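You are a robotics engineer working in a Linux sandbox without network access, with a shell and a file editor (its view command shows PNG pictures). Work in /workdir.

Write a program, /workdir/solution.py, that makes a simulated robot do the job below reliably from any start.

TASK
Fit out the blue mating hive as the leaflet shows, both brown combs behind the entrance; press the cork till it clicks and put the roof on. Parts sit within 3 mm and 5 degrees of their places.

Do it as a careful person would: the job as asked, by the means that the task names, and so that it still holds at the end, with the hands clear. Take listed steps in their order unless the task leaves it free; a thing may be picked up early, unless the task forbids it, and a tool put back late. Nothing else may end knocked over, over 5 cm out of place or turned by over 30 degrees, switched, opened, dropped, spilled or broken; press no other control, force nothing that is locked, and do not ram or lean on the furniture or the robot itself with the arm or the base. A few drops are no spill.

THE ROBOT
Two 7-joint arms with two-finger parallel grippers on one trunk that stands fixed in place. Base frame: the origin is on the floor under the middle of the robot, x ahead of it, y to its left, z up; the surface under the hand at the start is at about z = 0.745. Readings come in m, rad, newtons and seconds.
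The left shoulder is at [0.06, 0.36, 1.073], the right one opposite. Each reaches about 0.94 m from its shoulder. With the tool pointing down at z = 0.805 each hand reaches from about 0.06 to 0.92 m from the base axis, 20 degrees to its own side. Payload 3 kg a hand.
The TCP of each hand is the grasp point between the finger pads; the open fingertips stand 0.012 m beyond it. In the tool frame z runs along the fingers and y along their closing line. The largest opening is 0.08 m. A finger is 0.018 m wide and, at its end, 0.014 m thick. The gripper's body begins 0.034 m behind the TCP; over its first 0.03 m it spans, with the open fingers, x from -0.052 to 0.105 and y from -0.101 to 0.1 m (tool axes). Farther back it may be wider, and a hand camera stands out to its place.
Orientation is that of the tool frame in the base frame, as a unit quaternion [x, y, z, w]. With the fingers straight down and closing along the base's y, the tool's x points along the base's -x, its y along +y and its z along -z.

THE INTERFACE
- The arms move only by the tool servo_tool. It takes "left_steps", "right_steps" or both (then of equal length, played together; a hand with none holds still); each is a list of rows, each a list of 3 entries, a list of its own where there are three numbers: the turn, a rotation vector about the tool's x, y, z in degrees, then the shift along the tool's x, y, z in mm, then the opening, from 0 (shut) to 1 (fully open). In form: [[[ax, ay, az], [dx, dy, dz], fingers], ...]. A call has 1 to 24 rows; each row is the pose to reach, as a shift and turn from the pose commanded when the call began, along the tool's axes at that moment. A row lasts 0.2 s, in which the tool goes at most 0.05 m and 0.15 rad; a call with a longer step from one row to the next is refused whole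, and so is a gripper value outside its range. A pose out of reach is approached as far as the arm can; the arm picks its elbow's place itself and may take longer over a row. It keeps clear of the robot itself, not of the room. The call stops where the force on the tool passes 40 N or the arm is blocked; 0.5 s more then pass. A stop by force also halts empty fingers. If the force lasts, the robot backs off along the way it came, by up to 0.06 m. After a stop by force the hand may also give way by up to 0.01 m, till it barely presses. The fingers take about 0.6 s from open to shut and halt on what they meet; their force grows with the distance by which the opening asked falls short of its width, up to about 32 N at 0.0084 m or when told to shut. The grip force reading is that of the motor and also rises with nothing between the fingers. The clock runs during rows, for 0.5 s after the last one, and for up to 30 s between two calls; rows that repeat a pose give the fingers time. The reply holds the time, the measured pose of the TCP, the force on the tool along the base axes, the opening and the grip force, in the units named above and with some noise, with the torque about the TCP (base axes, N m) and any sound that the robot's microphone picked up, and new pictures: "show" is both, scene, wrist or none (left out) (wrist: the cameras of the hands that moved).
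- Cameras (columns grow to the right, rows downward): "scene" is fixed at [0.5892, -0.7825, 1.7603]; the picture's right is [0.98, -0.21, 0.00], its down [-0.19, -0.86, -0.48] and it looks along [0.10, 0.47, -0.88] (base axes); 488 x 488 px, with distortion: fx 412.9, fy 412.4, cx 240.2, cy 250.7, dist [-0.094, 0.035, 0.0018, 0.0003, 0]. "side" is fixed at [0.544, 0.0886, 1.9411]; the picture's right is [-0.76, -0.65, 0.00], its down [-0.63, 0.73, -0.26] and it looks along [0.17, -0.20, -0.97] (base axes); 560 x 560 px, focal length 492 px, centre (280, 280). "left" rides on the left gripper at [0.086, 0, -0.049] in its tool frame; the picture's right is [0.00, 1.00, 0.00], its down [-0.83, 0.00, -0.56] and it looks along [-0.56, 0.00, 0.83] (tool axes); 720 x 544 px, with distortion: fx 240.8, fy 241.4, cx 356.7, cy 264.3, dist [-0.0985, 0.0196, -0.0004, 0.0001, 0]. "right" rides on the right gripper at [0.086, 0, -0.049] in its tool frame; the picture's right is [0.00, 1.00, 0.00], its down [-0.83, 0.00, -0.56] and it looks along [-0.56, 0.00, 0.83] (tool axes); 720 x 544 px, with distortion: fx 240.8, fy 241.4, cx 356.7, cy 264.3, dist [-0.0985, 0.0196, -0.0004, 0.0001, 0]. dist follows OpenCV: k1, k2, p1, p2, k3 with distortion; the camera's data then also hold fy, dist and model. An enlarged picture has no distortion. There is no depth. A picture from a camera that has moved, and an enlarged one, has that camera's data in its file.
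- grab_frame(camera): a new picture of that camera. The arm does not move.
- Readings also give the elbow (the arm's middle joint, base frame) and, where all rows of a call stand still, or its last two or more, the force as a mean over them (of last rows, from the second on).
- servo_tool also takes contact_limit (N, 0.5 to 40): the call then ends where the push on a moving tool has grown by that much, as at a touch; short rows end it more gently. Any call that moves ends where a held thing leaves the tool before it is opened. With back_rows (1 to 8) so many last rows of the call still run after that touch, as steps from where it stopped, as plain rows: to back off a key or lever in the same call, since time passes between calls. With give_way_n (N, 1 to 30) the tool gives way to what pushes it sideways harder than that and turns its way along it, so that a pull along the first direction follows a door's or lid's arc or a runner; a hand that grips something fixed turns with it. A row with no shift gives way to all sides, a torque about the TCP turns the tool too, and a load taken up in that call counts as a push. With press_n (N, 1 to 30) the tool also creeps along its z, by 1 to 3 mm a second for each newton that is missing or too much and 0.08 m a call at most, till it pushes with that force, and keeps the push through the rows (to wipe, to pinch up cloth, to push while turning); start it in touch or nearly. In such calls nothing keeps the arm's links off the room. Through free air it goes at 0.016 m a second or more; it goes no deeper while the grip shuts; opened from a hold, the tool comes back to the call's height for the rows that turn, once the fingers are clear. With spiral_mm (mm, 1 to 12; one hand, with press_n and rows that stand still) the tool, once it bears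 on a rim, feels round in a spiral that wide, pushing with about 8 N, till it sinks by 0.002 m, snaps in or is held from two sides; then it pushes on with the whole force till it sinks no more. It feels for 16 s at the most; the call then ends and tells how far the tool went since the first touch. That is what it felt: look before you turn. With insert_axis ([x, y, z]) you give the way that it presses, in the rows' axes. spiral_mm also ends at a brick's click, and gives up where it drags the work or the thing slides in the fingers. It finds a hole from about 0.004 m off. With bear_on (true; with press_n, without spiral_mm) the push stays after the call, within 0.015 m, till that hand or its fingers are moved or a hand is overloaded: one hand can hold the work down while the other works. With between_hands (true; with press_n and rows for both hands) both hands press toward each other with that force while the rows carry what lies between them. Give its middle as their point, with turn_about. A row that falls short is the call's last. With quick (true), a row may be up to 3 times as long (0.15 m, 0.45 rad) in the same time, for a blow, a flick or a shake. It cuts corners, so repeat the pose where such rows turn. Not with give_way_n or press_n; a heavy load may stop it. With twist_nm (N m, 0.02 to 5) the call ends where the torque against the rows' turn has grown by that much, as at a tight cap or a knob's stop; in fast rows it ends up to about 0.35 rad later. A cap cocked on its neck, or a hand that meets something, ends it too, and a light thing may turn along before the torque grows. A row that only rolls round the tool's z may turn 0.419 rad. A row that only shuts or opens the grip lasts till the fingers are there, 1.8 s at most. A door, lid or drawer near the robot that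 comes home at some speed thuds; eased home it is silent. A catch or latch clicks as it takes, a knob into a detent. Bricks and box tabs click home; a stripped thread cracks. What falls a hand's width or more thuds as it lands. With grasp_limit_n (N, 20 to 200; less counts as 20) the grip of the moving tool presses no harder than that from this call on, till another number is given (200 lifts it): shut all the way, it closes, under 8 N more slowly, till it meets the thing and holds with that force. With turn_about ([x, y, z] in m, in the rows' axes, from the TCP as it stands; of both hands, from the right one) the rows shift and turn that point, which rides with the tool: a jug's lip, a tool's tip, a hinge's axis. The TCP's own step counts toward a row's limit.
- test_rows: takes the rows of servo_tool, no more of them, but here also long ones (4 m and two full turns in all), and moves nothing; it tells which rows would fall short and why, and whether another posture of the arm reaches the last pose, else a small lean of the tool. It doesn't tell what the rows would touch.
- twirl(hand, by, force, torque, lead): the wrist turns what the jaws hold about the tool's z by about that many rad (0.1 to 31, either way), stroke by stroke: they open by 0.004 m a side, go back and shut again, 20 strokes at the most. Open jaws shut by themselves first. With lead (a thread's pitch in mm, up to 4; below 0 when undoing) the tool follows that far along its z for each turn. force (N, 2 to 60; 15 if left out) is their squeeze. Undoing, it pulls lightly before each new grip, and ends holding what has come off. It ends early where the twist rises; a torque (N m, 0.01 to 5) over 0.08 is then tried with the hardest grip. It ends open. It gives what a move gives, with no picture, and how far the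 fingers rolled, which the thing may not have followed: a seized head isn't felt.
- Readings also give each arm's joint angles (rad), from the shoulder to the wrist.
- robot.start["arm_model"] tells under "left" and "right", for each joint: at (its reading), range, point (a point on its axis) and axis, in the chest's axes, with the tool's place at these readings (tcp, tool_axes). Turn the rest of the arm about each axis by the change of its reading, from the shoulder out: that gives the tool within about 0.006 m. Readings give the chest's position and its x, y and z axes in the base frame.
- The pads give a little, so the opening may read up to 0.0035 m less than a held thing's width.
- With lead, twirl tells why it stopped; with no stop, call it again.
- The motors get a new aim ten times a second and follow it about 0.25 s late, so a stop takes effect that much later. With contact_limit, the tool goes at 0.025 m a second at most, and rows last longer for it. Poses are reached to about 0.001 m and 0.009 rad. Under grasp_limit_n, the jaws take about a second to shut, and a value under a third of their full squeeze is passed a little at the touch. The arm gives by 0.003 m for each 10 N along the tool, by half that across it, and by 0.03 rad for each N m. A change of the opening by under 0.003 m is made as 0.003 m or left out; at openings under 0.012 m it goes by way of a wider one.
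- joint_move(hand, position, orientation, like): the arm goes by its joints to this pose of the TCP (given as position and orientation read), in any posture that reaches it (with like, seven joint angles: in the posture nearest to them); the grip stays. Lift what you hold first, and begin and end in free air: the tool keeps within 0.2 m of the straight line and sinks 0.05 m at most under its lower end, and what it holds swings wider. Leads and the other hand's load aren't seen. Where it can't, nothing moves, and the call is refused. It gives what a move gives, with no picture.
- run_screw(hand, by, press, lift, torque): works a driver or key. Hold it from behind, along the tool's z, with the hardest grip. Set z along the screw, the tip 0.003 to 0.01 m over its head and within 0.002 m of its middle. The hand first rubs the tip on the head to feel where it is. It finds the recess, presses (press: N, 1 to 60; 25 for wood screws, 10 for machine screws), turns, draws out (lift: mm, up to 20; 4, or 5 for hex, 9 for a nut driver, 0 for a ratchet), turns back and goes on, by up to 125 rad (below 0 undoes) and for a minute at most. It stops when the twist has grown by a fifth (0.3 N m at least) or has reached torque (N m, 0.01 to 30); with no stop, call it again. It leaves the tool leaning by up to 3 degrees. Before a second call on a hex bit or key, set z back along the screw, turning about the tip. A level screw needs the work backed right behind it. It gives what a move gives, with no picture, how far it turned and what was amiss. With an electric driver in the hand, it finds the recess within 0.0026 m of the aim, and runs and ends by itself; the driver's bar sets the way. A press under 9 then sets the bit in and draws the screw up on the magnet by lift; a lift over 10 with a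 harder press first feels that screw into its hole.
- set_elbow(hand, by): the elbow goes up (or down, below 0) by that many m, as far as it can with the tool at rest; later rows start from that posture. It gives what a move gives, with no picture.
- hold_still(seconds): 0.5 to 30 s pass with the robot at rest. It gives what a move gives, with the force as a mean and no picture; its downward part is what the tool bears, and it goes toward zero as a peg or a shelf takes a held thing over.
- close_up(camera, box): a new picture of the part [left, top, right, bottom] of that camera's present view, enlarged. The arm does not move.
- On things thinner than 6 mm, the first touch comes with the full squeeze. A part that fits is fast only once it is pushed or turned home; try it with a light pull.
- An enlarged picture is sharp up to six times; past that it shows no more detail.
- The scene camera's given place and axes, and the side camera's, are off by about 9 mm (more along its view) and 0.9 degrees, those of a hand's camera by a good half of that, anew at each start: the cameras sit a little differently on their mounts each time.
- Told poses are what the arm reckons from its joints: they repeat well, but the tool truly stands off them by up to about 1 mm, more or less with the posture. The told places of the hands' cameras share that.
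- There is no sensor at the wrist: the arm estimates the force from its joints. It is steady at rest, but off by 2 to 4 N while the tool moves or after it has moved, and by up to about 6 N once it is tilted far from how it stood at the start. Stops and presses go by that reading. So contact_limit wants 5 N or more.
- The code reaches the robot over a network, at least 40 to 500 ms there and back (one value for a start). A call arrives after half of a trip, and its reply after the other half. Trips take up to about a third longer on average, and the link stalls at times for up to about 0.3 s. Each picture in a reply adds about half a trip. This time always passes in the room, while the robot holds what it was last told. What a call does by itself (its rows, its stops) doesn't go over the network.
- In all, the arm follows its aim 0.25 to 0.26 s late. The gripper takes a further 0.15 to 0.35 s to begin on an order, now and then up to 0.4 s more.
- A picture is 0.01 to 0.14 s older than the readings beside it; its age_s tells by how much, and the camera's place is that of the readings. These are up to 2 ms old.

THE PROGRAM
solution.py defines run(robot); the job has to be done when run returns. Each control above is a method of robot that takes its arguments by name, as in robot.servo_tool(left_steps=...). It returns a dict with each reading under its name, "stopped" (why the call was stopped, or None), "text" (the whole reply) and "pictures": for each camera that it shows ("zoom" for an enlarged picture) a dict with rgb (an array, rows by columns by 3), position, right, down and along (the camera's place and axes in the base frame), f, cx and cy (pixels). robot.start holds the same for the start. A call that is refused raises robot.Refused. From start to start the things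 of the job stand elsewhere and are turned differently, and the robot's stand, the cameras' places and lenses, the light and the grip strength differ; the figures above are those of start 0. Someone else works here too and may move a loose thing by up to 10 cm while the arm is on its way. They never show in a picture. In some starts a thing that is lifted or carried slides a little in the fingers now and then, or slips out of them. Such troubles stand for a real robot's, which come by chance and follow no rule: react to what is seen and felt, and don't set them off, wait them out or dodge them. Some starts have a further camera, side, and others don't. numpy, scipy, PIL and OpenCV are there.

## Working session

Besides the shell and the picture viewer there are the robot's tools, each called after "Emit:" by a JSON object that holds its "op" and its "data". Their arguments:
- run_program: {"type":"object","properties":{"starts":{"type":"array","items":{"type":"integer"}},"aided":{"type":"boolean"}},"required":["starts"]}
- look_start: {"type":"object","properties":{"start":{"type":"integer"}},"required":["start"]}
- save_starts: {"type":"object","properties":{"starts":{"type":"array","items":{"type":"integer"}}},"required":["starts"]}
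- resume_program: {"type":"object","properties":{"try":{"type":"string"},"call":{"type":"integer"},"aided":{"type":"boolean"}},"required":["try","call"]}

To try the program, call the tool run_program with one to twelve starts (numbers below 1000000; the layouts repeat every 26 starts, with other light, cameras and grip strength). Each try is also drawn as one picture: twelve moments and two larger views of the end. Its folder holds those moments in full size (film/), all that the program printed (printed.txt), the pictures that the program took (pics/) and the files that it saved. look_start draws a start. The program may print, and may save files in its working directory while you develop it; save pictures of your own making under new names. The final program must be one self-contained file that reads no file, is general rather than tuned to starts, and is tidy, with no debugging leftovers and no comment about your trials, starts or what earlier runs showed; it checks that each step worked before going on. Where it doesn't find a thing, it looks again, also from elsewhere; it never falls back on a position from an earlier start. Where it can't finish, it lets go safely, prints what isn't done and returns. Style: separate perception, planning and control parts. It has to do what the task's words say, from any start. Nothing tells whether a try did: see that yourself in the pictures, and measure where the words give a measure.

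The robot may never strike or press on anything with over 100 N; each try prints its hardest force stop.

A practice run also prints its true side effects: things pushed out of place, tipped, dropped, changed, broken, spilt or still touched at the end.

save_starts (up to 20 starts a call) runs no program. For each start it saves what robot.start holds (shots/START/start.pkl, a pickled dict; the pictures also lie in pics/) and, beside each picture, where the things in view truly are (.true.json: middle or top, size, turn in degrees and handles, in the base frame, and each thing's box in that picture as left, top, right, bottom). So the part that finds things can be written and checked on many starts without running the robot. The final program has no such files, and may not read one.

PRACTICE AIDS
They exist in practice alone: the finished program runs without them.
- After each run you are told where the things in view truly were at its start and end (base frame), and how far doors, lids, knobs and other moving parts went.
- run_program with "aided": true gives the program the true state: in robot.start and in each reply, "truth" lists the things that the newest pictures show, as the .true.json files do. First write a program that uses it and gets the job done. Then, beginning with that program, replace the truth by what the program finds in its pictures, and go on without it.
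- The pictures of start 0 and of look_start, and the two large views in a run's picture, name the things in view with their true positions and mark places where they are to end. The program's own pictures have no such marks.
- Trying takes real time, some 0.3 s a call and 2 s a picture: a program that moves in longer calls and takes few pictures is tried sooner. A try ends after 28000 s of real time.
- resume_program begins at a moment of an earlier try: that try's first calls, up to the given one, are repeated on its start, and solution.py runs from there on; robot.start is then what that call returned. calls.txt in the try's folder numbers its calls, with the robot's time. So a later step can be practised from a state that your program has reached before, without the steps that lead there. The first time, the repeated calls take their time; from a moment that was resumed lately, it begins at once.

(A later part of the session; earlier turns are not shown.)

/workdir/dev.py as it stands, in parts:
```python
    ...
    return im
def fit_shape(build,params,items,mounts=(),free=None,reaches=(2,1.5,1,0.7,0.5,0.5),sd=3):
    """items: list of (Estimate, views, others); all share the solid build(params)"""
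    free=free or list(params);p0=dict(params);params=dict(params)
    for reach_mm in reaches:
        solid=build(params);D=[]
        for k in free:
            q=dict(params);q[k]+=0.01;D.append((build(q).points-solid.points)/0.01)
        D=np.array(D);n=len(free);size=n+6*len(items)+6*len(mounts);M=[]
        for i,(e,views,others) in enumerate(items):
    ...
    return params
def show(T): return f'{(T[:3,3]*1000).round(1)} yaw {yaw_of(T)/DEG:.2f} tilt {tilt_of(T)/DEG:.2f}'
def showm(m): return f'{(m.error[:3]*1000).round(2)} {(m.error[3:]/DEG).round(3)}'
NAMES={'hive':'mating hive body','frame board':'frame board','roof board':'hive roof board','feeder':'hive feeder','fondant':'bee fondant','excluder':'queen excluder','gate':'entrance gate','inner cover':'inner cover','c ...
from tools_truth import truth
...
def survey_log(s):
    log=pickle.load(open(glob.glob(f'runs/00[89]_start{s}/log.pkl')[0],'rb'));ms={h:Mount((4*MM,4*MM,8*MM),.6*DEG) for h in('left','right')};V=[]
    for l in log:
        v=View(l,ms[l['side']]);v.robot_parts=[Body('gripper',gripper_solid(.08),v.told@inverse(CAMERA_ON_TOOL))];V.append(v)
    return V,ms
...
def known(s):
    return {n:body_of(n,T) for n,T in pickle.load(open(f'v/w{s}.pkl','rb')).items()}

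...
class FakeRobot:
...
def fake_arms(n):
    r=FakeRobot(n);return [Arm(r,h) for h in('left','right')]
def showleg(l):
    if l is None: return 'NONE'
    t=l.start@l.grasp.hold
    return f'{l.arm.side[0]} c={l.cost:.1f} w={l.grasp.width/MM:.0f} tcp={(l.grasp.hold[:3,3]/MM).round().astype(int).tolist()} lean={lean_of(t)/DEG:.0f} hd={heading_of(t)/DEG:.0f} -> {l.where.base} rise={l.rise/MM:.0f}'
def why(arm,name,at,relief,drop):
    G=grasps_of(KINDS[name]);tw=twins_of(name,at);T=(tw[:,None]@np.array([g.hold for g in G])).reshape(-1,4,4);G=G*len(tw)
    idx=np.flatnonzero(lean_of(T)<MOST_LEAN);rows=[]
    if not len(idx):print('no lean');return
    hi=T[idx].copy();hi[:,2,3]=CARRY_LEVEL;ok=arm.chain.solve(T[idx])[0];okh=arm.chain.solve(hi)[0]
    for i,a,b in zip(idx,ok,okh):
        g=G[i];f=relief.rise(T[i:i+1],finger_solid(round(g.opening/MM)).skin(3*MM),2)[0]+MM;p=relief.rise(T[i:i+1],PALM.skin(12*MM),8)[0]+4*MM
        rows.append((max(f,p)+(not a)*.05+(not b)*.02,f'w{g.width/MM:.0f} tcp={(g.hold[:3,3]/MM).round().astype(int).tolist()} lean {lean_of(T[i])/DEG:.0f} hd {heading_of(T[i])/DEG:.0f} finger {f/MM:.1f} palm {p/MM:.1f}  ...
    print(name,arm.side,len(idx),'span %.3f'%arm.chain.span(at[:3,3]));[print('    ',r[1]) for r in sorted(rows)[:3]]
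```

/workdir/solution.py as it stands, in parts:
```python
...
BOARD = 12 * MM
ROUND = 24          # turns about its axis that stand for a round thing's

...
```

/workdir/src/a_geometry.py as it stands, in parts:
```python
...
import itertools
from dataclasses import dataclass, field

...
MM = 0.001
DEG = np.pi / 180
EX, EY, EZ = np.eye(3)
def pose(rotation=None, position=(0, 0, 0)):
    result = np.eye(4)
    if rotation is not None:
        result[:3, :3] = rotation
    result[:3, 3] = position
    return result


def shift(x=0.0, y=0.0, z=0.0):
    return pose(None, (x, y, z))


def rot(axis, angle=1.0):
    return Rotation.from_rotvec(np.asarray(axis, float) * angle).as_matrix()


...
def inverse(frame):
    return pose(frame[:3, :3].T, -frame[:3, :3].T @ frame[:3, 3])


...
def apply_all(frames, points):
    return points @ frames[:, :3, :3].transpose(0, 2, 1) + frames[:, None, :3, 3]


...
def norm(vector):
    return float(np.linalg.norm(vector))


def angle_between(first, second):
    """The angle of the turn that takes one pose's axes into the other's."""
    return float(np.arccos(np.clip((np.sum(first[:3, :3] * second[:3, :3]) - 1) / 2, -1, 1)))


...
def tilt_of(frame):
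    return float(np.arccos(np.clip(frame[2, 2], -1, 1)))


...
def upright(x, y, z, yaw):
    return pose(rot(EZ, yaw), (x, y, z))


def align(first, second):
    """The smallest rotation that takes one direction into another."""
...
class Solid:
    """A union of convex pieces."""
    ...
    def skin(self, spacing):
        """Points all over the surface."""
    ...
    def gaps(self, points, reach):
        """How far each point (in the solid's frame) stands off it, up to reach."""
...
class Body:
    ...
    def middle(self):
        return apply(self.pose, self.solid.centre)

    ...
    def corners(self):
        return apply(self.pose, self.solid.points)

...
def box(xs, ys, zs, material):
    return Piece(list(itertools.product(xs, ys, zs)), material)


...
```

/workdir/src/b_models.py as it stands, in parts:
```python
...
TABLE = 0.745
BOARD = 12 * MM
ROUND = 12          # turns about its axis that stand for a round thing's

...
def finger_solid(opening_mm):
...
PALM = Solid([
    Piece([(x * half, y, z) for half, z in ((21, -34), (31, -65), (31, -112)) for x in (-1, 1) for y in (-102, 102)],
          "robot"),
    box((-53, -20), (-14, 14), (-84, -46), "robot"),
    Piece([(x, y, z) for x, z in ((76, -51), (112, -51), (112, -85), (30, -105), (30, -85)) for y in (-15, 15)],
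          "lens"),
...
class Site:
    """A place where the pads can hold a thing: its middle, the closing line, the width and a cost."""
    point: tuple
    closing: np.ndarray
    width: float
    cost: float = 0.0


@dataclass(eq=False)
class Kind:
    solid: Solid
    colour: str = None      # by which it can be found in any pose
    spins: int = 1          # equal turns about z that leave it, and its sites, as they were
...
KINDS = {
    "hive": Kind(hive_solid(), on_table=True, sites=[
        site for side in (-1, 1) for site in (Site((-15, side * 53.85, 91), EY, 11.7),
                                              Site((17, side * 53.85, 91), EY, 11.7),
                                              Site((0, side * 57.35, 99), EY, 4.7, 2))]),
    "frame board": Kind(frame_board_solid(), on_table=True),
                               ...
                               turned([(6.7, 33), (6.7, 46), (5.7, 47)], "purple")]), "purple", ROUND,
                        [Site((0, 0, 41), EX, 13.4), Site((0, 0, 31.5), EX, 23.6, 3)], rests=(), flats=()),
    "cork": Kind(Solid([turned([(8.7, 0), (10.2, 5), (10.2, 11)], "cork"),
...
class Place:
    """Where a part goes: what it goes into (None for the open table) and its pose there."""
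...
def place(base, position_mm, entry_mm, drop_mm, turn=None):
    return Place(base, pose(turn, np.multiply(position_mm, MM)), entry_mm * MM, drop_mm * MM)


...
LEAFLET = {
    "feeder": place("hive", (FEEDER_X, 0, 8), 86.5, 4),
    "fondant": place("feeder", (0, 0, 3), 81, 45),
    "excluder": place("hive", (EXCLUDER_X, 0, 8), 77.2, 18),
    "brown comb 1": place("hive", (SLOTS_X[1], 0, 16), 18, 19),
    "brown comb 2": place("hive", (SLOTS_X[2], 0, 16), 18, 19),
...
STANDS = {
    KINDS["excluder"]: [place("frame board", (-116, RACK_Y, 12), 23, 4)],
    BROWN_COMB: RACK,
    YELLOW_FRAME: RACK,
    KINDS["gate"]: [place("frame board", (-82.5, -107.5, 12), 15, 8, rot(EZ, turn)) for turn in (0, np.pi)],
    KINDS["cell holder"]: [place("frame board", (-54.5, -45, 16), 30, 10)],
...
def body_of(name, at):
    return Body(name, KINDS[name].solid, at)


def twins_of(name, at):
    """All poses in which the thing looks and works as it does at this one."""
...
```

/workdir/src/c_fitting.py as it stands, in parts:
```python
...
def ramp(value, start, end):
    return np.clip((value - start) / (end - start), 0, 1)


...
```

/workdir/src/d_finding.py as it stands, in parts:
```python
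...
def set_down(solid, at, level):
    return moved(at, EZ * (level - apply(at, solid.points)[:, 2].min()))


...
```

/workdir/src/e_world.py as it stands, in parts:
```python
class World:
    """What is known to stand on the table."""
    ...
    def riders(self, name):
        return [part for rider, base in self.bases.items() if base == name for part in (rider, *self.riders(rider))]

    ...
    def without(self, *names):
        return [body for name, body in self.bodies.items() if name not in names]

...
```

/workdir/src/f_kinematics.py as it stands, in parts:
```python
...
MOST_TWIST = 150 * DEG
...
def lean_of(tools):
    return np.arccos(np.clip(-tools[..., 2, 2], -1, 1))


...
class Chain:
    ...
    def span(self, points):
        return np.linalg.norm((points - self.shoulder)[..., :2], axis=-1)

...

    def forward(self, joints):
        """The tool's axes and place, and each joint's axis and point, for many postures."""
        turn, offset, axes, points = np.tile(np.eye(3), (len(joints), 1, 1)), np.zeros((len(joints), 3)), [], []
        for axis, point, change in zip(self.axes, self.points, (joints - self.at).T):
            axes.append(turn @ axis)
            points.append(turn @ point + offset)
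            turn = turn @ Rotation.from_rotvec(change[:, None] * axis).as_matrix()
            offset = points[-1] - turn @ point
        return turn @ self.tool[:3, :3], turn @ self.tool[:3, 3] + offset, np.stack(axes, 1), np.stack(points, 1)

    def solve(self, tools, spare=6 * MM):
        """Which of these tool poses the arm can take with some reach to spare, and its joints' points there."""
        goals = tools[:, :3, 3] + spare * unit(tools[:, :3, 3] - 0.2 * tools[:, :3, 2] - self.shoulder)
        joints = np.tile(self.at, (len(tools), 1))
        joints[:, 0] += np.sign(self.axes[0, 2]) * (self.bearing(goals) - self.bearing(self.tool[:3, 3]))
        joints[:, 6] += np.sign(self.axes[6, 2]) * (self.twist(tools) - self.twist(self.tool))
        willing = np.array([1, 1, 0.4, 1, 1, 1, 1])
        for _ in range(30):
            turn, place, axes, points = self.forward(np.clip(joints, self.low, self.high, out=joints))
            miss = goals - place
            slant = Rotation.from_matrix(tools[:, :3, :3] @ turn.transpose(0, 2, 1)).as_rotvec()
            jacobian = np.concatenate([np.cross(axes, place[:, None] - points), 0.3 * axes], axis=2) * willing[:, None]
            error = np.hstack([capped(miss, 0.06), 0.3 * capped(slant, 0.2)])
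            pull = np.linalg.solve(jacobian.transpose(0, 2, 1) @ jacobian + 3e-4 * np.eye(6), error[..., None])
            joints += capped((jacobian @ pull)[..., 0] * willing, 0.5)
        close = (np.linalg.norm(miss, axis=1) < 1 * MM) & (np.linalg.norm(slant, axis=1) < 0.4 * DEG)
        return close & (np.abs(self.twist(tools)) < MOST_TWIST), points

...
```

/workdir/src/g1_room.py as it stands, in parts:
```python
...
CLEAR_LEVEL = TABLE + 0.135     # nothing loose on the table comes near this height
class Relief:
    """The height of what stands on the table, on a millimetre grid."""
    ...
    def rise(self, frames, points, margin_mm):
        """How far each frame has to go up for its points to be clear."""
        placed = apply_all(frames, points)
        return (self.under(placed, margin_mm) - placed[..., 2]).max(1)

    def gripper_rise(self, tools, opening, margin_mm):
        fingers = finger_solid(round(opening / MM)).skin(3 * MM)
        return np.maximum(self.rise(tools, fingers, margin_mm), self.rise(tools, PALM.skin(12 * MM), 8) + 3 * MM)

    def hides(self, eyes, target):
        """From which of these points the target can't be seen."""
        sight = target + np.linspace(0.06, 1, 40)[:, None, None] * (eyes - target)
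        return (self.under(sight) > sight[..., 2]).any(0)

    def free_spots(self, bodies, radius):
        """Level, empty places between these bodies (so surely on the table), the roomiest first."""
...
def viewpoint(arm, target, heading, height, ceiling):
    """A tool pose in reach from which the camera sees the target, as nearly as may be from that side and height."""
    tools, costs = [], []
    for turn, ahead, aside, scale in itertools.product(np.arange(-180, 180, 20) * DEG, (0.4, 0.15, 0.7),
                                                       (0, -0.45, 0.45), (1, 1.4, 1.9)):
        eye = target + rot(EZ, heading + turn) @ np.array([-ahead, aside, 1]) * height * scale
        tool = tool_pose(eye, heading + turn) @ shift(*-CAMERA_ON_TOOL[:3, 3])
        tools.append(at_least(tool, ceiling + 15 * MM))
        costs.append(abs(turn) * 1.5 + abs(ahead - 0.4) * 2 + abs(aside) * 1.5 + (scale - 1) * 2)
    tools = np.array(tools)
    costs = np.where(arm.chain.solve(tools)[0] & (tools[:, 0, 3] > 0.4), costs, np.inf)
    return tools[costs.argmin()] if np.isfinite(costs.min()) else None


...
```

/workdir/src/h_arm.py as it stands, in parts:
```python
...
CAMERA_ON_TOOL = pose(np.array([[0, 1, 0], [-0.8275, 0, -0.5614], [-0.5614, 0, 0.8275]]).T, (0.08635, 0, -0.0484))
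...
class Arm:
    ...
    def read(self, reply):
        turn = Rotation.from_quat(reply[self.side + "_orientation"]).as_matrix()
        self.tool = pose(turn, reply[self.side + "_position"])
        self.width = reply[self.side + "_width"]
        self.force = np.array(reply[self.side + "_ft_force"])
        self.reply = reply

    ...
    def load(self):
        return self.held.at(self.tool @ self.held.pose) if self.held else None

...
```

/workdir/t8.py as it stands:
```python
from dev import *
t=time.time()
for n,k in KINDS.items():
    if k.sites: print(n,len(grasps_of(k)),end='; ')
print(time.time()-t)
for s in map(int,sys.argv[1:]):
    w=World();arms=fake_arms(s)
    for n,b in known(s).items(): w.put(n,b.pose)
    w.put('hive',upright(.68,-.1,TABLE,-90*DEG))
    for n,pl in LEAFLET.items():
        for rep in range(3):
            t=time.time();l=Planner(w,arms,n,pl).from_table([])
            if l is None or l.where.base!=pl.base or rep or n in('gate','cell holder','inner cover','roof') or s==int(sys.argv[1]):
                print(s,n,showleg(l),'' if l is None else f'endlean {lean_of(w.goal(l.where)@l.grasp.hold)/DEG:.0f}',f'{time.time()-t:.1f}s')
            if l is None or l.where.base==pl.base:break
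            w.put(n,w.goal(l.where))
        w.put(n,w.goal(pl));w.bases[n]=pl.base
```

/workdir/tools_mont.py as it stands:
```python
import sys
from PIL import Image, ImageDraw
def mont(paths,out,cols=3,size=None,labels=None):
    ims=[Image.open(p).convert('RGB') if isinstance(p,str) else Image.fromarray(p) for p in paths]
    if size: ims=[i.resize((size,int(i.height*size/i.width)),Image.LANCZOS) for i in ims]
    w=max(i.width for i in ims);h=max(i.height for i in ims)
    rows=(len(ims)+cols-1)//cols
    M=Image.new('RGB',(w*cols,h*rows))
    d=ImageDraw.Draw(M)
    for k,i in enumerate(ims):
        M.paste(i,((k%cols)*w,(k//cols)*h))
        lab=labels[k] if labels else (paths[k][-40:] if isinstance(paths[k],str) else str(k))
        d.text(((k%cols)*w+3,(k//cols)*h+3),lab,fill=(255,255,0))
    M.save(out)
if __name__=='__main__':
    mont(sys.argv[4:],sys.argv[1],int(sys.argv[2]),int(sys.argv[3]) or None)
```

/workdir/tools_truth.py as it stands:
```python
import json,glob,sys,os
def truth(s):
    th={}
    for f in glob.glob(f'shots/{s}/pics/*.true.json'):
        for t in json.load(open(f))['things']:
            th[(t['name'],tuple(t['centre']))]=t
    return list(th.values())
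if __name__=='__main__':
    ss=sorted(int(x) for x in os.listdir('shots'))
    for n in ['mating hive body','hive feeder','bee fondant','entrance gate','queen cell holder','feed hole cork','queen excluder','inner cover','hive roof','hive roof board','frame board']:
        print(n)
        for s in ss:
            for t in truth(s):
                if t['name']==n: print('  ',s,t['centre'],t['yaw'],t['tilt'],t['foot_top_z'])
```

View /workdir/v/m.png

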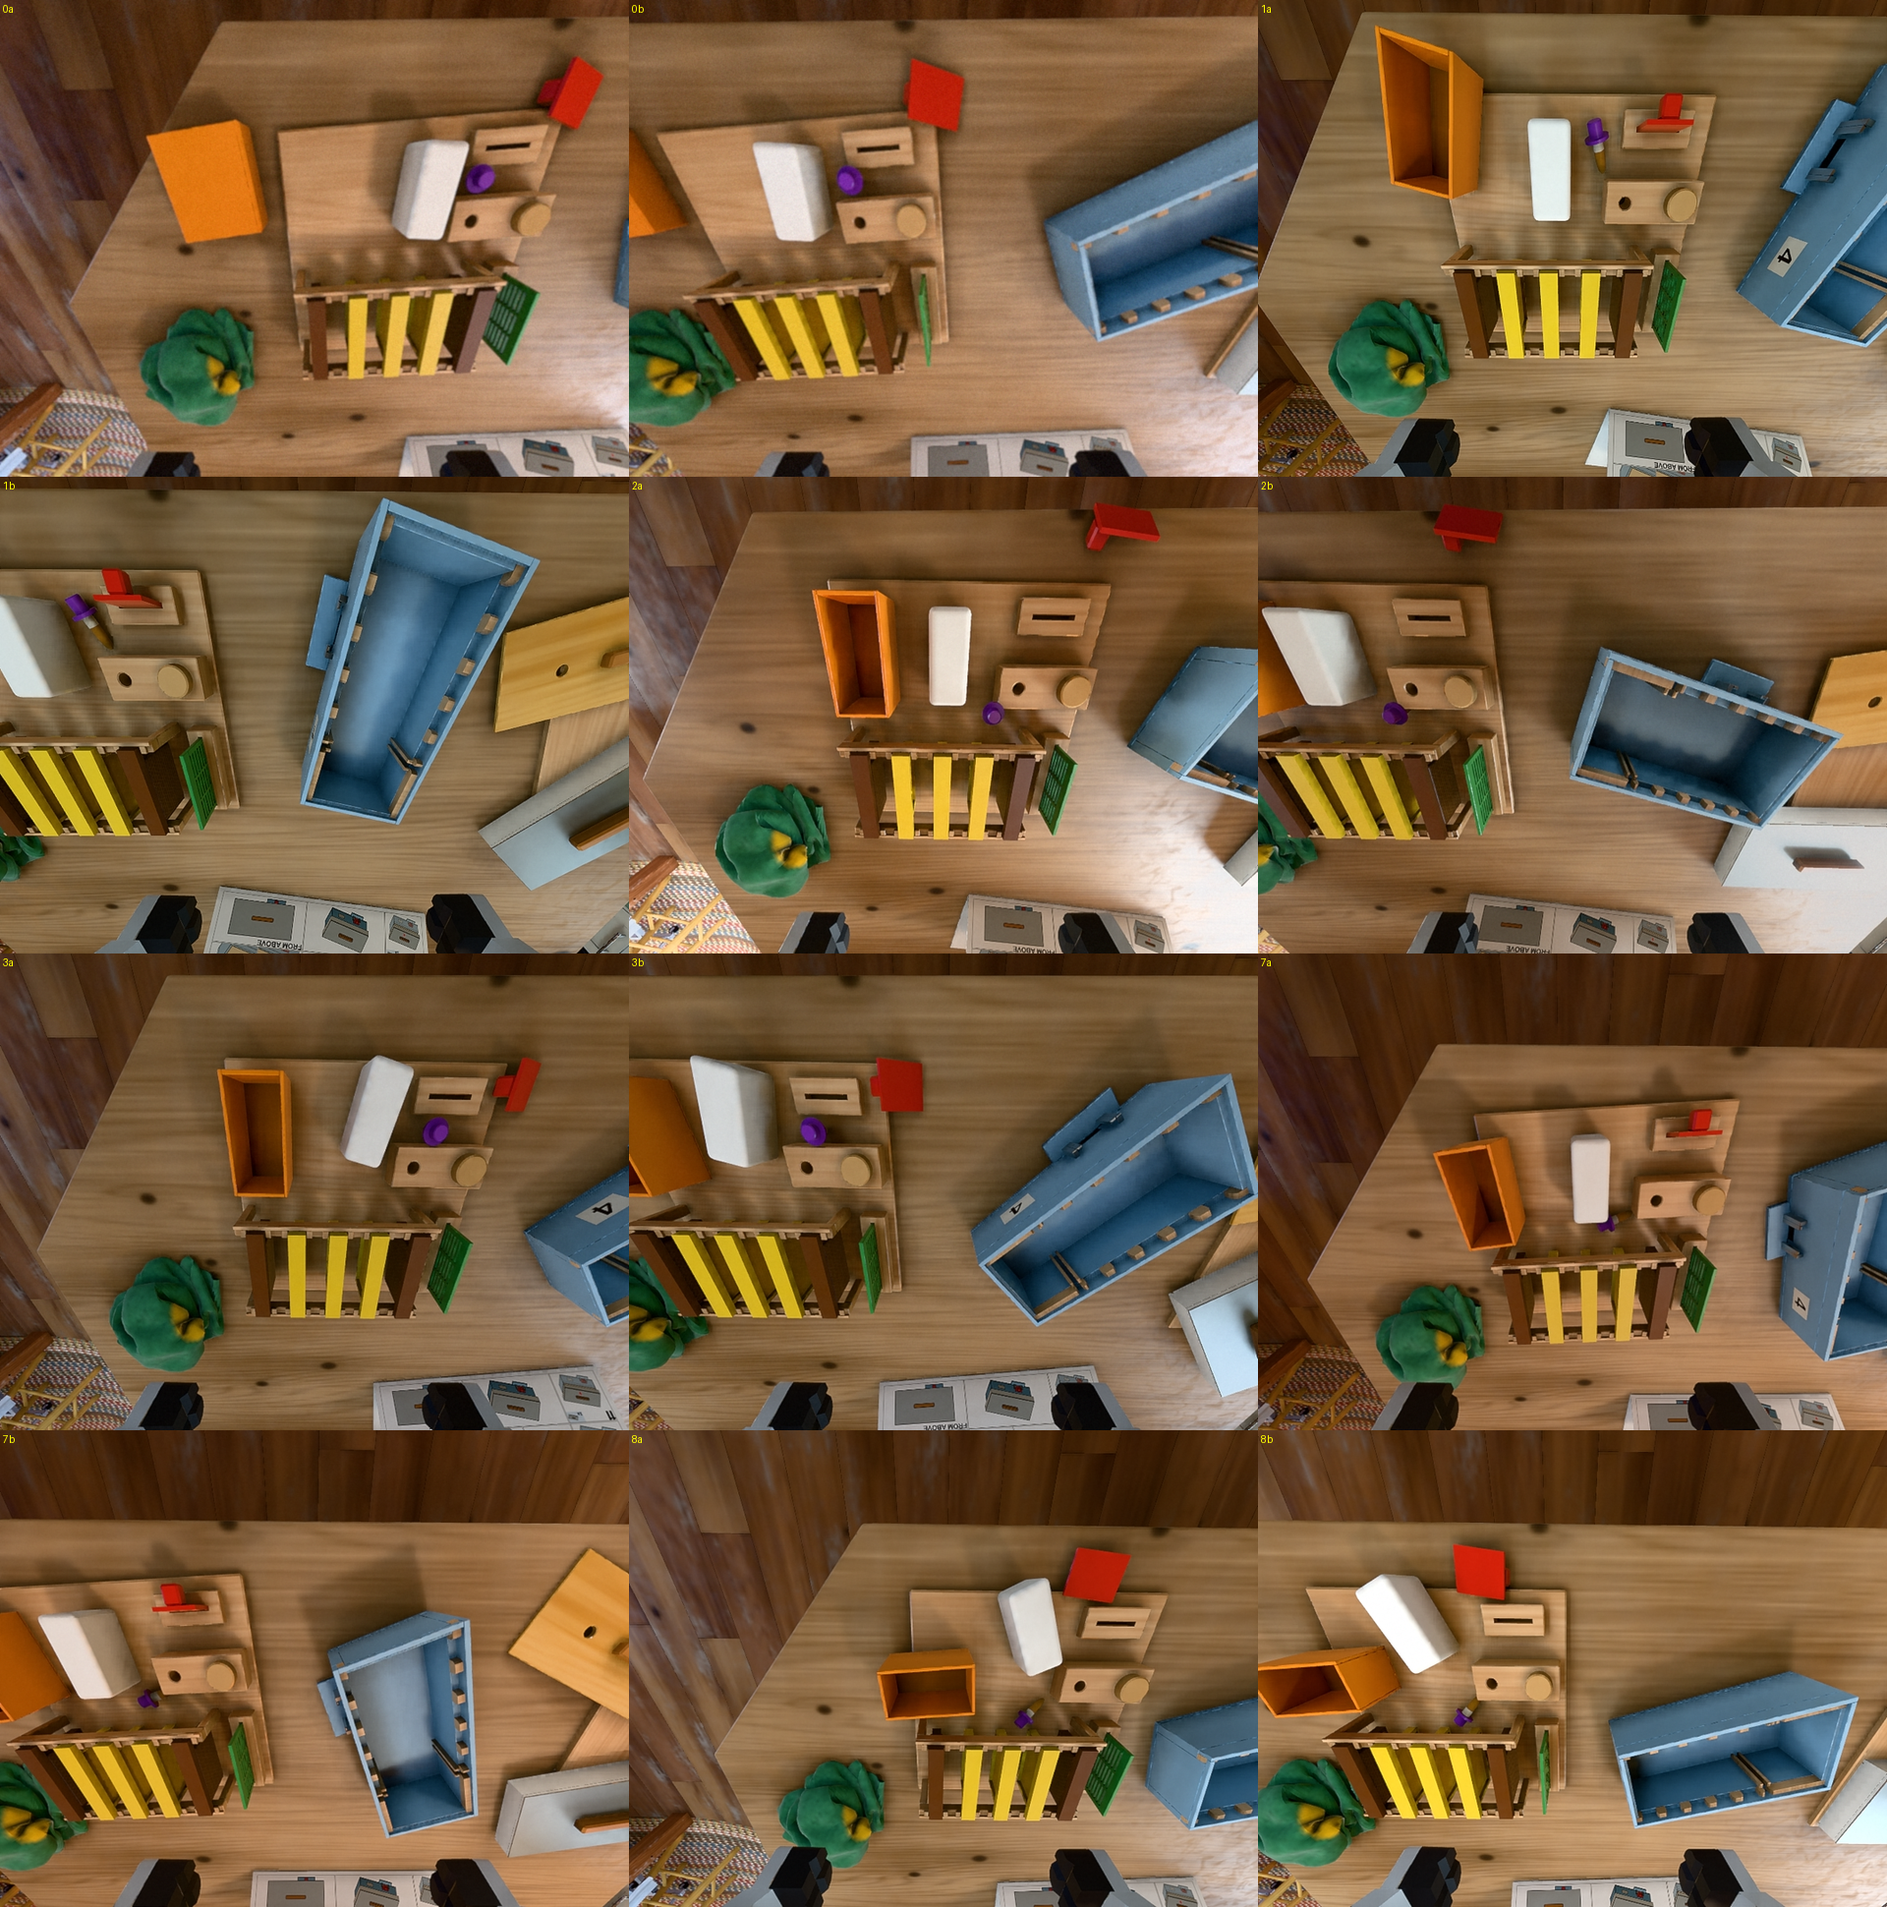

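```bash
cd /workdir && python3 - <<'EOF'
import re
p='src/g1_room.py';s=open(p).read()
s=s.replace('''        fingers = finger_solid(round(opening / MM)).skin(3 * MM)
        return np.maximum(self.rise(tools, fingers, margin_mm), self.rise(tools, PALM.skin(12 * MM), 8) + 3 * MM)
''','''        fingers = self.rise(tools, finger_solid(round(opening / MM)).skin(3 * MM), margin_mm)
        return np.maximum(fingers, self.rise(tools, PALM.skin(11 * MM), margin_mm + 4) + 1 * MM) + margin_mm * MM / 2
''')
open(p,'w').write(s)

p='src/f_kinematics.py';s=open(p).read()
s=s.replace('''    def forward(self, joints):''','''    def strain(self, tools):
        """A cost for tool poses that grows toward the ends of the arm's range, and is infinite well past them."""
        twist, stretch = np.abs(self.twist(tools)), self.span(tools[..., :3, 3] - 0.2 * tools[..., :3, 2])
        cost = (lean_of(tools) / (38 * DEG)) ** 2 + (twist / (130 * DEG)) ** 4 + 2 * ramp(stretch, 0.73, 0.8)
        return np.where((twist < MOST_TWIST) & (stretch < 0.8), cost, np.inf)

    def forward(self, joints):''')
s=s.replace('''    def solve(self, tools, spare=6 * MM):
        """Which of these tool poses the arm can take with some reach to spare, and its joints' points there."""''','''    def reaches(self, tools, spare=6 * MM):
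        """Which of these tool poses the arm can take, with some reach to spare."""''')
s=s.replace("return close & (np.abs(self.twist(tools)) < MOST_TWIST), points","return close & (np.abs(self.twist(tools)) < MOST_TWIST)")
open(p,'w').write(s)
p='src/g1_room.py';s=open(p).read()
s=s.replace("arm.chain.solve(tools)[0]","arm.chain.reaches(tools)")
open(p,'w').write(s)
EOF
cat > src/g2_grasps.py <<'EOF'
# ======================================================================================
# Planning, part 3: grasps, and which one takes a part to its place
# ======================================================================================

MOST_LEAN = 56 * DEG
CARRY_LEVEL = CLEAR_LEVEL + 0.08
STANDOFF = 30 * MM      # the last stretch to a grasp runs along the fingers
REGRASP_COST = 6.0


@dataclass(eq=False)
class Grasp:
    hold: np.ndarray        # the tool's pose in the thing's frame
    width: float
    opening: float
    cost: float = 0.0


def swept_points(width, opening):
    """Points in the space that the gripper passes through on its way in and while it shuts."""
    lanes = Solid(box((-9.3, 9.3), (side * (width / 2 + 1), side * (opening / 2 + 15.3)), (-50, 11.8), "robot")
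                  for side in (-1, 1))
    return np.vstack([lanes.skin(3.5 * MM), finger_solid(round(opening)).skin(6 * MM), PALM.skin(12 * MM)])


@functools.lru_cache(maxsize=None)
def grasps_of(kind):
    """All ways to take the thing at its sites, from every side and at three depths, that it leaves room for."""
    grasps = []
    for site in kind.sites:
        across, opening, tried = np.roll(site.closing, 1), max(site.width + site.play, 13), []
        for angle, flip, (depth, cost) in itertools.product(np.arange(0, 360, site.step) * DEG, (1, -1),
                                                            ((8, 0.7), (5, 0.3), (1, 0.0))):
            closing, approach = flip * site.closing, rot(site.closing, angle) @ across
            hold = pose(np.column_stack([np.cross(closing, approach), closing, approach]),
                        (site.point - depth * approach) * MM)
            tried.append(Grasp(hold, site.width * MM, opening * MM, site.cost + cost))
        swept = apply_all(np.array([grasp.hold for grasp in tried]), swept_points(site.width, opening))
        grasps += itertools.compress(tried, kind.solid.gaps(swept, 1 * MM).min(1) > 0.4 * MM)
    return grasps


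class Berth:
    """How the gripper fits round a thing at one pose, for each twin of that pose (rows) and each grasp (columns).

    It may let go up to drop above the pose, and from just above there its camera should see the target.
    """

    def __init__(self, name, at, grasps, relief, drop, target):
        self.twins = twins_of(name, at)
        self.tools = self.twins[:, None] @ np.array([grasp.hold for grasp in grasps])
        self.cost, self.rise = np.full(self.tools.shape[:2], np.inf), np.zeros(self.tools.shape[:2])
        openings = np.array([grasp.opening for grasp in grasps])
        for opening in np.unique(openings):
            chosen = (lean_of(self.tools) < MOST_LEAN) & (openings == opening)
            self.rise[chosen] = np.maximum(relief.gripper_rise(self.tools[chosen], opening, 1), 0)
            chosen &= self.rise <= drop
            self.tools[chosen, 2, 3] += self.rise[chosen]
            low = self.tools[chosen]
            barred = np.maximum(*(relief.gripper_rise(low @ shift(z=-back), opening, 1)
                                  for back in (STANDOFF / 2, STANDOFF))) > 0
            tight = relief.gripper_rise(low, opening, 3) > 0
            eyes = apply_all(low, CAMERA_ON_TOOL[None, :3, 3])[:, 0] + EZ * max(target[2] - at[2, 3], 0.02)
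            self.cost[chosen] = np.where(barred, np.inf, 1.2 * tight + 2.5 * relief.hides(eyes, target))
        self.cost += self.rise / (8 * MM) + [grasp.cost / 2 for grasp in grasps]

    def rating(self, chain):
        cost = self.cost + chain.strain(self.tools)
        chosen = np.isfinite(cost)
        if chosen.any():
            low, high = self.tools[chosen], self.tools[chosen]
            high[:, 2, 3] = CARRY_LEVEL
            cost[chosen] += np.where(chain.reaches(np.concatenate([low, high])).reshape(2, -1).all(0), 0, np.inf)
        best = cost.argmin(0)
        return Rating(cost.min(0), self.twins[best])


@dataclass
class Rating:
    """For one arm and each grasp of a thing at a pose: what it costs, and the twin of that pose to use."""
    cost: np.ndarray
    twin: np.ndarray


@dataclass
class Leg:
    """One carry of a part: by which arm and grasp, from which pose and to which place."""
    cost: float
    arm: object
    grasp: Grasp
    start: np.ndarray
    where: Place


class Planner:
    """Finds how to bring one part to its place: in one carry, or by putting it down for a new grip."""

    def __init__(self, world, arms, name, final):
        self.world, self.arms, self.name, self.final = world, arms, name, final
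        self.kind, self.relief = KINDS[name], Relief(world.without(name, *world.riders(name)))
        self.grasps = grasps_of(self.kind)

    def taking(self, at):
        body = body_of(self.name, at)
        return Berth(self.name, at, self.grasps, self.relief, 0, np.r_[body.middle[:2], body.corners[:, 2].max()])

    def putting(self, where, grasps):
        goal = self.world.goal(where)
        bottom = goal[:3, 3] if where.base else body_of(self.name, goal).middle
        return Berth(self.name, goal, grasps, self.relief, where.drop, bottom + EZ * (where.entry + 6 * MM))

    @functools.cached_property
    def endings(self):
        berth = self.putting(self.final, self.grasps)
        return {arm: berth.rating(arm.chain).cost for arm in self.arms}

    def onward(self, at):
        """The cost of bringing the part from this pose to its place in one carry."""
        berth = self.taking(at)
        return min((berth.rating(arm.chain).cost + self.endings[arm]).min() for arm in self.arms)

    def stopovers(self, lying):
        """Places to put the part down: its empty stands, and free spots with the part turned every way."""
        world, solid = self.world, self.kind.solid
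        taken = [body.middle for body in world.without(self.name)]
        for stand in STANDS.get(self.kind, ()) if "frame board" in world.bodies else ():
            if min(norm(body_of(self.name, world.goal(stand)).middle - middle) for middle in taken) > 20 * MM:
                yield stand
        turns = [align(up, EZ) for up in self.kind.rests] + ([] if lying is None else [lying[:3, :3]])
        spots = self.relief.free_spots(world.without(self.name), solid.radius + 8 * MM)
        for spot, turn, yaw in itertools.product(itertools.islice(spots, 3), turns, np.arange(6) * 60 * DEG):
            at = pose(rot(EZ, yaw) @ turn, spot) @ shift(*-solid.centre)
            yield Place(None, set_down(solid, at, spot[2]))

    def best_leg(self, grasps, holds, lying=None):
        """The best first carry, given for each arm a Rating of how it can come to hold the part by these grasps."""
        def leg_to(where):
            berth, legs = self.putting(where, grasps), []
            base = self.world[where.base].pose if where.base else np.eye(4)
            for arm, hold in holds.items():
                putting = berth.rating(arm.chain)
                k = int((hold.cost + putting.cost).argmin())
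                legs.append(Leg(hold.cost[k] + putting.cost[k], arm, grasps[k], hold.twin[k],
                                replace(where, seat=inverse(base) @ putting.twin[k])))
            return min(legs, key=lambda leg: leg.cost)

        best = leg_to(self.final)
        for where in self.stopovers(lying) if best.cost > REGRASP_COST + 5 else ():
            leg = leg_to(where)
            if leg.cost + REGRASP_COST < best.cost:
                leg.cost += REGRASP_COST + self.onward(self.world.goal(where))
                best = min(best, leg, key=lambda leg: leg.cost)
        return best if np.isfinite(best.cost) else None

    def from_table(self, failed):
        """Grasps that are like one that failed cost more."""
        at = self.world[self.name].pose
        berth = self.taking(at)
        berth.cost += [sum(1.5 * (angle_between(grasp.hold, other.hold) < 20 * DEG) + (grasp is other)
                           for other in failed) for grasp in self.grasps]
        holds = {arm: berth.rating(arm.chain) for arm in self.arms}
        able = np.isfinite([hold.cost for hold in holds.values()]).any(0)
        if not able.any():
            return None
        holds = {arm: Rating(hold.cost[able], hold.twin[able]) for arm, hold in holds.items()}
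        lying = at if self.kind.spins >= ROUND and np.sin(tilt_of(at)) > 0.8 else None
        return self.best_leg(list(itertools.compress(self.grasps, able)), holds, lying)

    def from_hand(self, arm):
        grasp = replace(arm.grasp, hold=inverse(arm.held.pose))
        return self.best_leg([grasp], {arm: Rating(np.zeros(1), arm.load.pose[None])})
EOF
python3 - <<'EOF'
p='/workdir/src/a_geometry.py';s=open(p).read()
s=s.replace("from dataclasses import dataclass, field","from dataclasses import dataclass, field, replace")
open(p,'w').write(s)
p='/workdir/src/b_models.py';s=open(p).read()
s=s.replace('''    cost: float = 0.0


@dataclass(eq=False)
class Kind:''','''    cost: float = 0.0
    play: float = 9.0       # how much wider the jaws come
    step: float = 15.0      # degrees between the sides from which they may come


@dataclass(eq=False)
class Kind:''')
s=s.replace("ROUND = 12  ","ROUND = 24  ")
s=s.replace("[Site((0, 0, 41), EX, 13.4), Site((0, 0, 31.5), EX, 23.6, 3)]","[Site((0, 0, 41), EX, 13.4), Site((0, 0, 41), EX, 13.4, 2, 4.6), Site((0, 0, 31.5), EX, 23.6, 3)]")
open(p,'w').write(s)
p='/workdir/dev.py';s=open(p).read()
s=s.replace(" rise={l.rise/MM:.0f}'","'")
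s=s.replace("ok=arm.chain.solve(T[idx])[0];okh=arm.chain.solve(hi)[0]","ok=arm.chain.reaches(T[idx]);okh=arm.chain.reaches(hi)")
s=s.replace("skin(3*MM),2)[0]+MM;p=relief.rise(T[i:i+1],PALM.skin(12*MM),8)[0]+4*MM","skin(3*MM),1)[0]+.5*MM;p=relief.rise(T[i:i+1],PALM.skin(11*MM),5)[0]+1.5*MM")
a=s.index('def fit_shape');b=s.index('def show(T)')
s=s[:a]+s[b:]
open(p,'w').write(s)
EOF
python3 t8.py 4 1 0 2>&1 | tail -40
```

```text
hive 145; feeder 414; fondant 376; excluder 230; brown comb 1 141; brown comb 2 141; yellow frame 1 141; yellow frame 2 141; yellow frame 3 141; gate 1059; inner cover 16; cell holder 164; cork 146; roof 24; 3.507976770401001
4 feeder r c=0.1 w=3 tcp=[24, 0, 78] lean=1 hd=0 -> hive endlean 0 0.3s
4 fondant r c=6.3 w=36 tcp=[0, 0, 63] lean=2 hd=31 -> feeder endlean 0 0.3s
4 excluder r c=3.8 w=4 tcp=[0, 0, 81] lean=0 hd=1 -> hive endlean 0 0.2s
4 brown comb 1 r c=0.6 w=18 tcp=[0, 0, 73] lean=0 hd=0 -> hive endlean 0 0.2s
4 brown comb 2 r c=4.1 w=18 tcp=[0, 1, 77] lean=15 hd=0 -> hive endlean 15 0.2s
4 yellow frame 1 r c=4.6 w=18 tcp=[0, -2, 80] lean=16 hd=1 -> hive endlean 15 0.1s
4 yellow frame 2 r c=3.7 w=18 tcp=[0, -1, 77] lean=15 hd=-0 -> hive endlean 15 0.2s
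4 yellow frame 3 r c=3.7 w=18 tcp=[0, -1, 77] lean=15 hd=0 -> hive endlean 15 0.2s
4 gate r c=3.5 w=16 tcp=[0, -12, 50] lean=3 hd=157 -> hive endlean 0 0.2s
4 inner cover NONE  0.1s
4 cell holder r c=0.3 w=13 tcp=[0, 0, 46] lean=0 hd=30 -> inner cover endlean 0 0.7s
4 cork r c=0.7 w=30 tcp=[0, 0, 27] lean=0 hd=45 -> inner cover endlean 0 0.5s
4 roof NONE  0.1s
1 gate r c=2.2 w=16 tcp=[0, -16, 52] lean=34 hd=-0 -> hive endlean 30 0.1s
1 inner cover NONE  0.0s
1 cell holder NONE  0.1s
1 roof l c=5.0 w=16 tcp=[-4, 0, 60] lean=30 hd=-42 -> hive endlean 30 0.1s
0 feeder NONE  0.1s
0 excluder NONE  0.1s
0 gate NONE  0.1s
0 inner cover l c=1.3 w=14 tcp=[-1, 0, 22] lean=15 hd=-90 -> hive endlean 15 0.1s
0 cell holder r c=0.3 w=13 tcp=[0, 0, 46] lean=2 hd=45 -> inner cover endlean 0 1.2s
0 roof NONE  0.1s
```

```bash
cd /workdir && wc -l src/*.py && python3 -c "
from dev import *
V,ms=survey_log(0);print([v.rgb.shape for v in V])
r=FakeRobot(0);print(r.start.keys());print(r.start['text'][:1500])
for s in (4,1):
    w=World();arms=fake_arms(s)
    for n,b in known(s).items(): w.put(n,b.pose)
    w.put('hive',upright(.68,-.1,TABLE,-90*DEG))
    rel=Relief(w.without('inner cover'))
    for a in arms: why(a,'inner cover',w['inner cover'].pose,rel,0); why(a,'inner cover',w.goal(LEAFLET['inner cover']),rel,0)
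"; grep -n -i "sound\|click\|thud" -r runs/*/printed.txt runs/*/calls.txt | head; ls runs/007_start12; head -c 1500 runs/007_start12/calls.txt
```

```text
  225 src/a_geometry.py
  242 src/b_models.py
  270 src/c_fitting.py
  219 src/d_finding.py
   39 src/e_world.py
  115 src/f_kinematics.py
   96 src/g1_room.py
  171 src/g2_grasps.py
   94 src/h_arm.py
 1471 total
[(546, 720, 3), (546, 720, 3), (546, 720, 3), (546, 720, 3), (546, 720, 3), (546, 720, 3), (546, 720, 3), (546, 720, 3), (546, 720, 3), (546, 720, 3)]
dict_keys(['stopped', 'text', 'time_s', 'left_position', 'left_orientation', 'left_ft_force', 'left_wrist_torque', 'left_width', 'left_finger_force', 'left_joint angles', 'left_elbow', 'right_position', 'right_orientation', 'right_ft_force', 'right_wrist_torque', 'right_width', 'right_finger_force', 'right_joint angles', 'right_elbow', 'chest position', 'chest axes', 'pictures', 'arm_model'])
time_s: 0.0
left_position: [0.6332, 0.1181, 1.0382]
left_orientation: [0.001, 1.0, 0.0, 0.0]
left_ft_force: [0.0, 0.0, 0.0]
left_wrist_torque: [0.0, 0.0, 0.0]
left_width: 0.0799
left_finger_force: 0.0
left_joint angles: [0.323, 0.25, 0.082, 1.826, -0.023, 1.066, 0.414]
left_elbow: [0.208, 0.303, 1.359]
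right_position: [0.5566, -0.3796, 1.038]
right_orientation: [0.0, 1.0, 0.0, 0.0]
right_ft_force: [0.0, 0.0, 0.0]
right_wrist_torque: [0.0, 0.0, 0.0]
right_width: 0.0799
right_finger_force: 0.0
right_joint angles: [-0.056, -0.112, 0.016, 2.29, 0.002, 0.965, -0.04]
right_elbow: [0.107, -0.3609, 1.3957]
chest position: [0.0001, -0.0002, 1.0731]
chest axes: [[1.0, -0.0004, 0.0], [0.0004, 1.0, 0.0], [0.0, 0.0, 1.0]]
inner cover left 16 span 0.657
     w14 tcp=[-1, 0, 22] lean 15 hd 140 finger -8.5 palm 31.4 ik True True
     w14 tcp=[-1, 0, 22] lean 15 hd -40 finger -8.5 palm 31.8 ik True True
     w14 tcp=[1, 0, 22] lean 1 hd 140 finger -9.4 palm 34.7 ik True True
inner cover left 16 span 0.772
     w14 tcp=[1, 0, 22] lean 0 hd -90 finger -96.2 palm -49.0 ik True True
     w14 tcp=[18, 0, 22] lean 0 hd -90 finger -96.2 palm -49.0 ik True True
     w14 tcp=[1, 0, 19] lean 0 hd -90 finger -93.2 palm -46.0 ik True True
inner cover right 16 span 0.722
     w14 tcp=[-1, 0, 22] lean 15 hd 140 finger -8.5 palm 31.4 ik True True
     w14 tcp=[-1, 0, 22] lean 15 hd -40 finger -8.5 palm 31.8 ik True True
     w14 tcp=[1, 0, 22] lean 1 hd 140 finger -9.4 palm 34.7 ik True True
inner cover right 16 span 0.673
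     w14 tcp=[1, 0, 22] lean 0 hd 90 finger -96.2 palm -49.0 ik True True
     w14 tcp=[18, 0, 22] lean 0 hd 90 finger -96.2 palm -49.0 ik True True
     w14 tcp=[1, 0, 19] lean 0 hd 90 finger -93.2 palm -46.0 ik True True
inner cover left 16 span 0.691
     w14 tcp=[20, 0, 22] lean 15 hd -75 finger -7.9 palm 14.1 ik True True
     w14 tcp=[18, 0, 22] lean 0 hd -75 finger -9.4 palm 33.7 ik True True
     w14 tcp=[18, 0, 19] lean 0 hd -75 finger -6.4 palm 36.7 ik True True
inner cover left 16 span 0.772
     w14 tcp=[1, 0, 22] lean 0 hd -90 finger -96.2 palm -49.0 ik True True
     w14 tcp=[18, 0, 22] lean 0 hd -90 finger -96.2 palm -49.0 ik True True
     w14 tcp=[1, 0, 19] lean 0 hd -90 finger -93.2 palm -46.0 ik True True
inner cover right 16 span 0.719
     w14 tcp=[20, 0, 22] lean 15 hd 105 finger -7.9 palm 12.7 ik True True
     w14 tcp=[18, 0, 22] lean 0 hd 105 finger -9.4 palm 33.6 ik True True
     w14 tcp=[18, 0, 19] lean 0 hd 105 finger -6.4 palm 36.6 ik True True
inner cover right 16 span 0.672
     w14 tcp=[1, 0, 22] lean 0 hd 90 finger -96.2 palm -49.0 ik True True
     w14 tcp=[18, 0, 22] lean 0 hd 90 finger -96.2 palm -49.0 ik True True
     w14 tcp=[1, 0, 19] lean 0 hd 90 finger -93.2 palm -46.0 ik True True
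calls.txt
film
film.png
pics
printed.txt
solution.py
1 3.9 s servo_tool
2 5.9 s servo_tool
3 7.5 s hold_still
4 9.0 s hold_still
5 10.5 s hold_still
6 11.0 s close_up
7 12.4 s servo_tool
8 13.6 s servo_tool
9 14.8 s servo_tool
10 16.4 s servo_tool
11 17.9 s hold_still
12 19.4 s hold_still
13 20.9 s hold_still
14 21.4 s close_up
15 22.8 s servo_tool
16 23.9 s servo_tool
17 25.1 s servo_tool
18 26.8 s servo_tool
19 28.4 s hold_still
20 29.8 s hold_still
21 31.2 s hold_still
22 31.8 s close_up
23 33.2 s servo_tool
24 34.4 s servo_tool
25 35.6 s servo_tool
26 36.1 s grab_frame
27 38.7 s servo_tool
28 39.3 s grab_frame
29 40.7 s servo_tool
30 43.4 s servo_tool
31 45.0 s servo_tool
32 46.2 s servo_tool
33 47.8 s hold_still
34 49.0 s servo_tool
35 50.5 s hold_still
36 51.0 s grab_frame
37 54.0 s servo_tool
38 54.6 s grab_frame
39 57.6 s servo_tool
40 59.3 s servo_tool
41 61.2 s servo_tool
42 61.9 s test_rows
```

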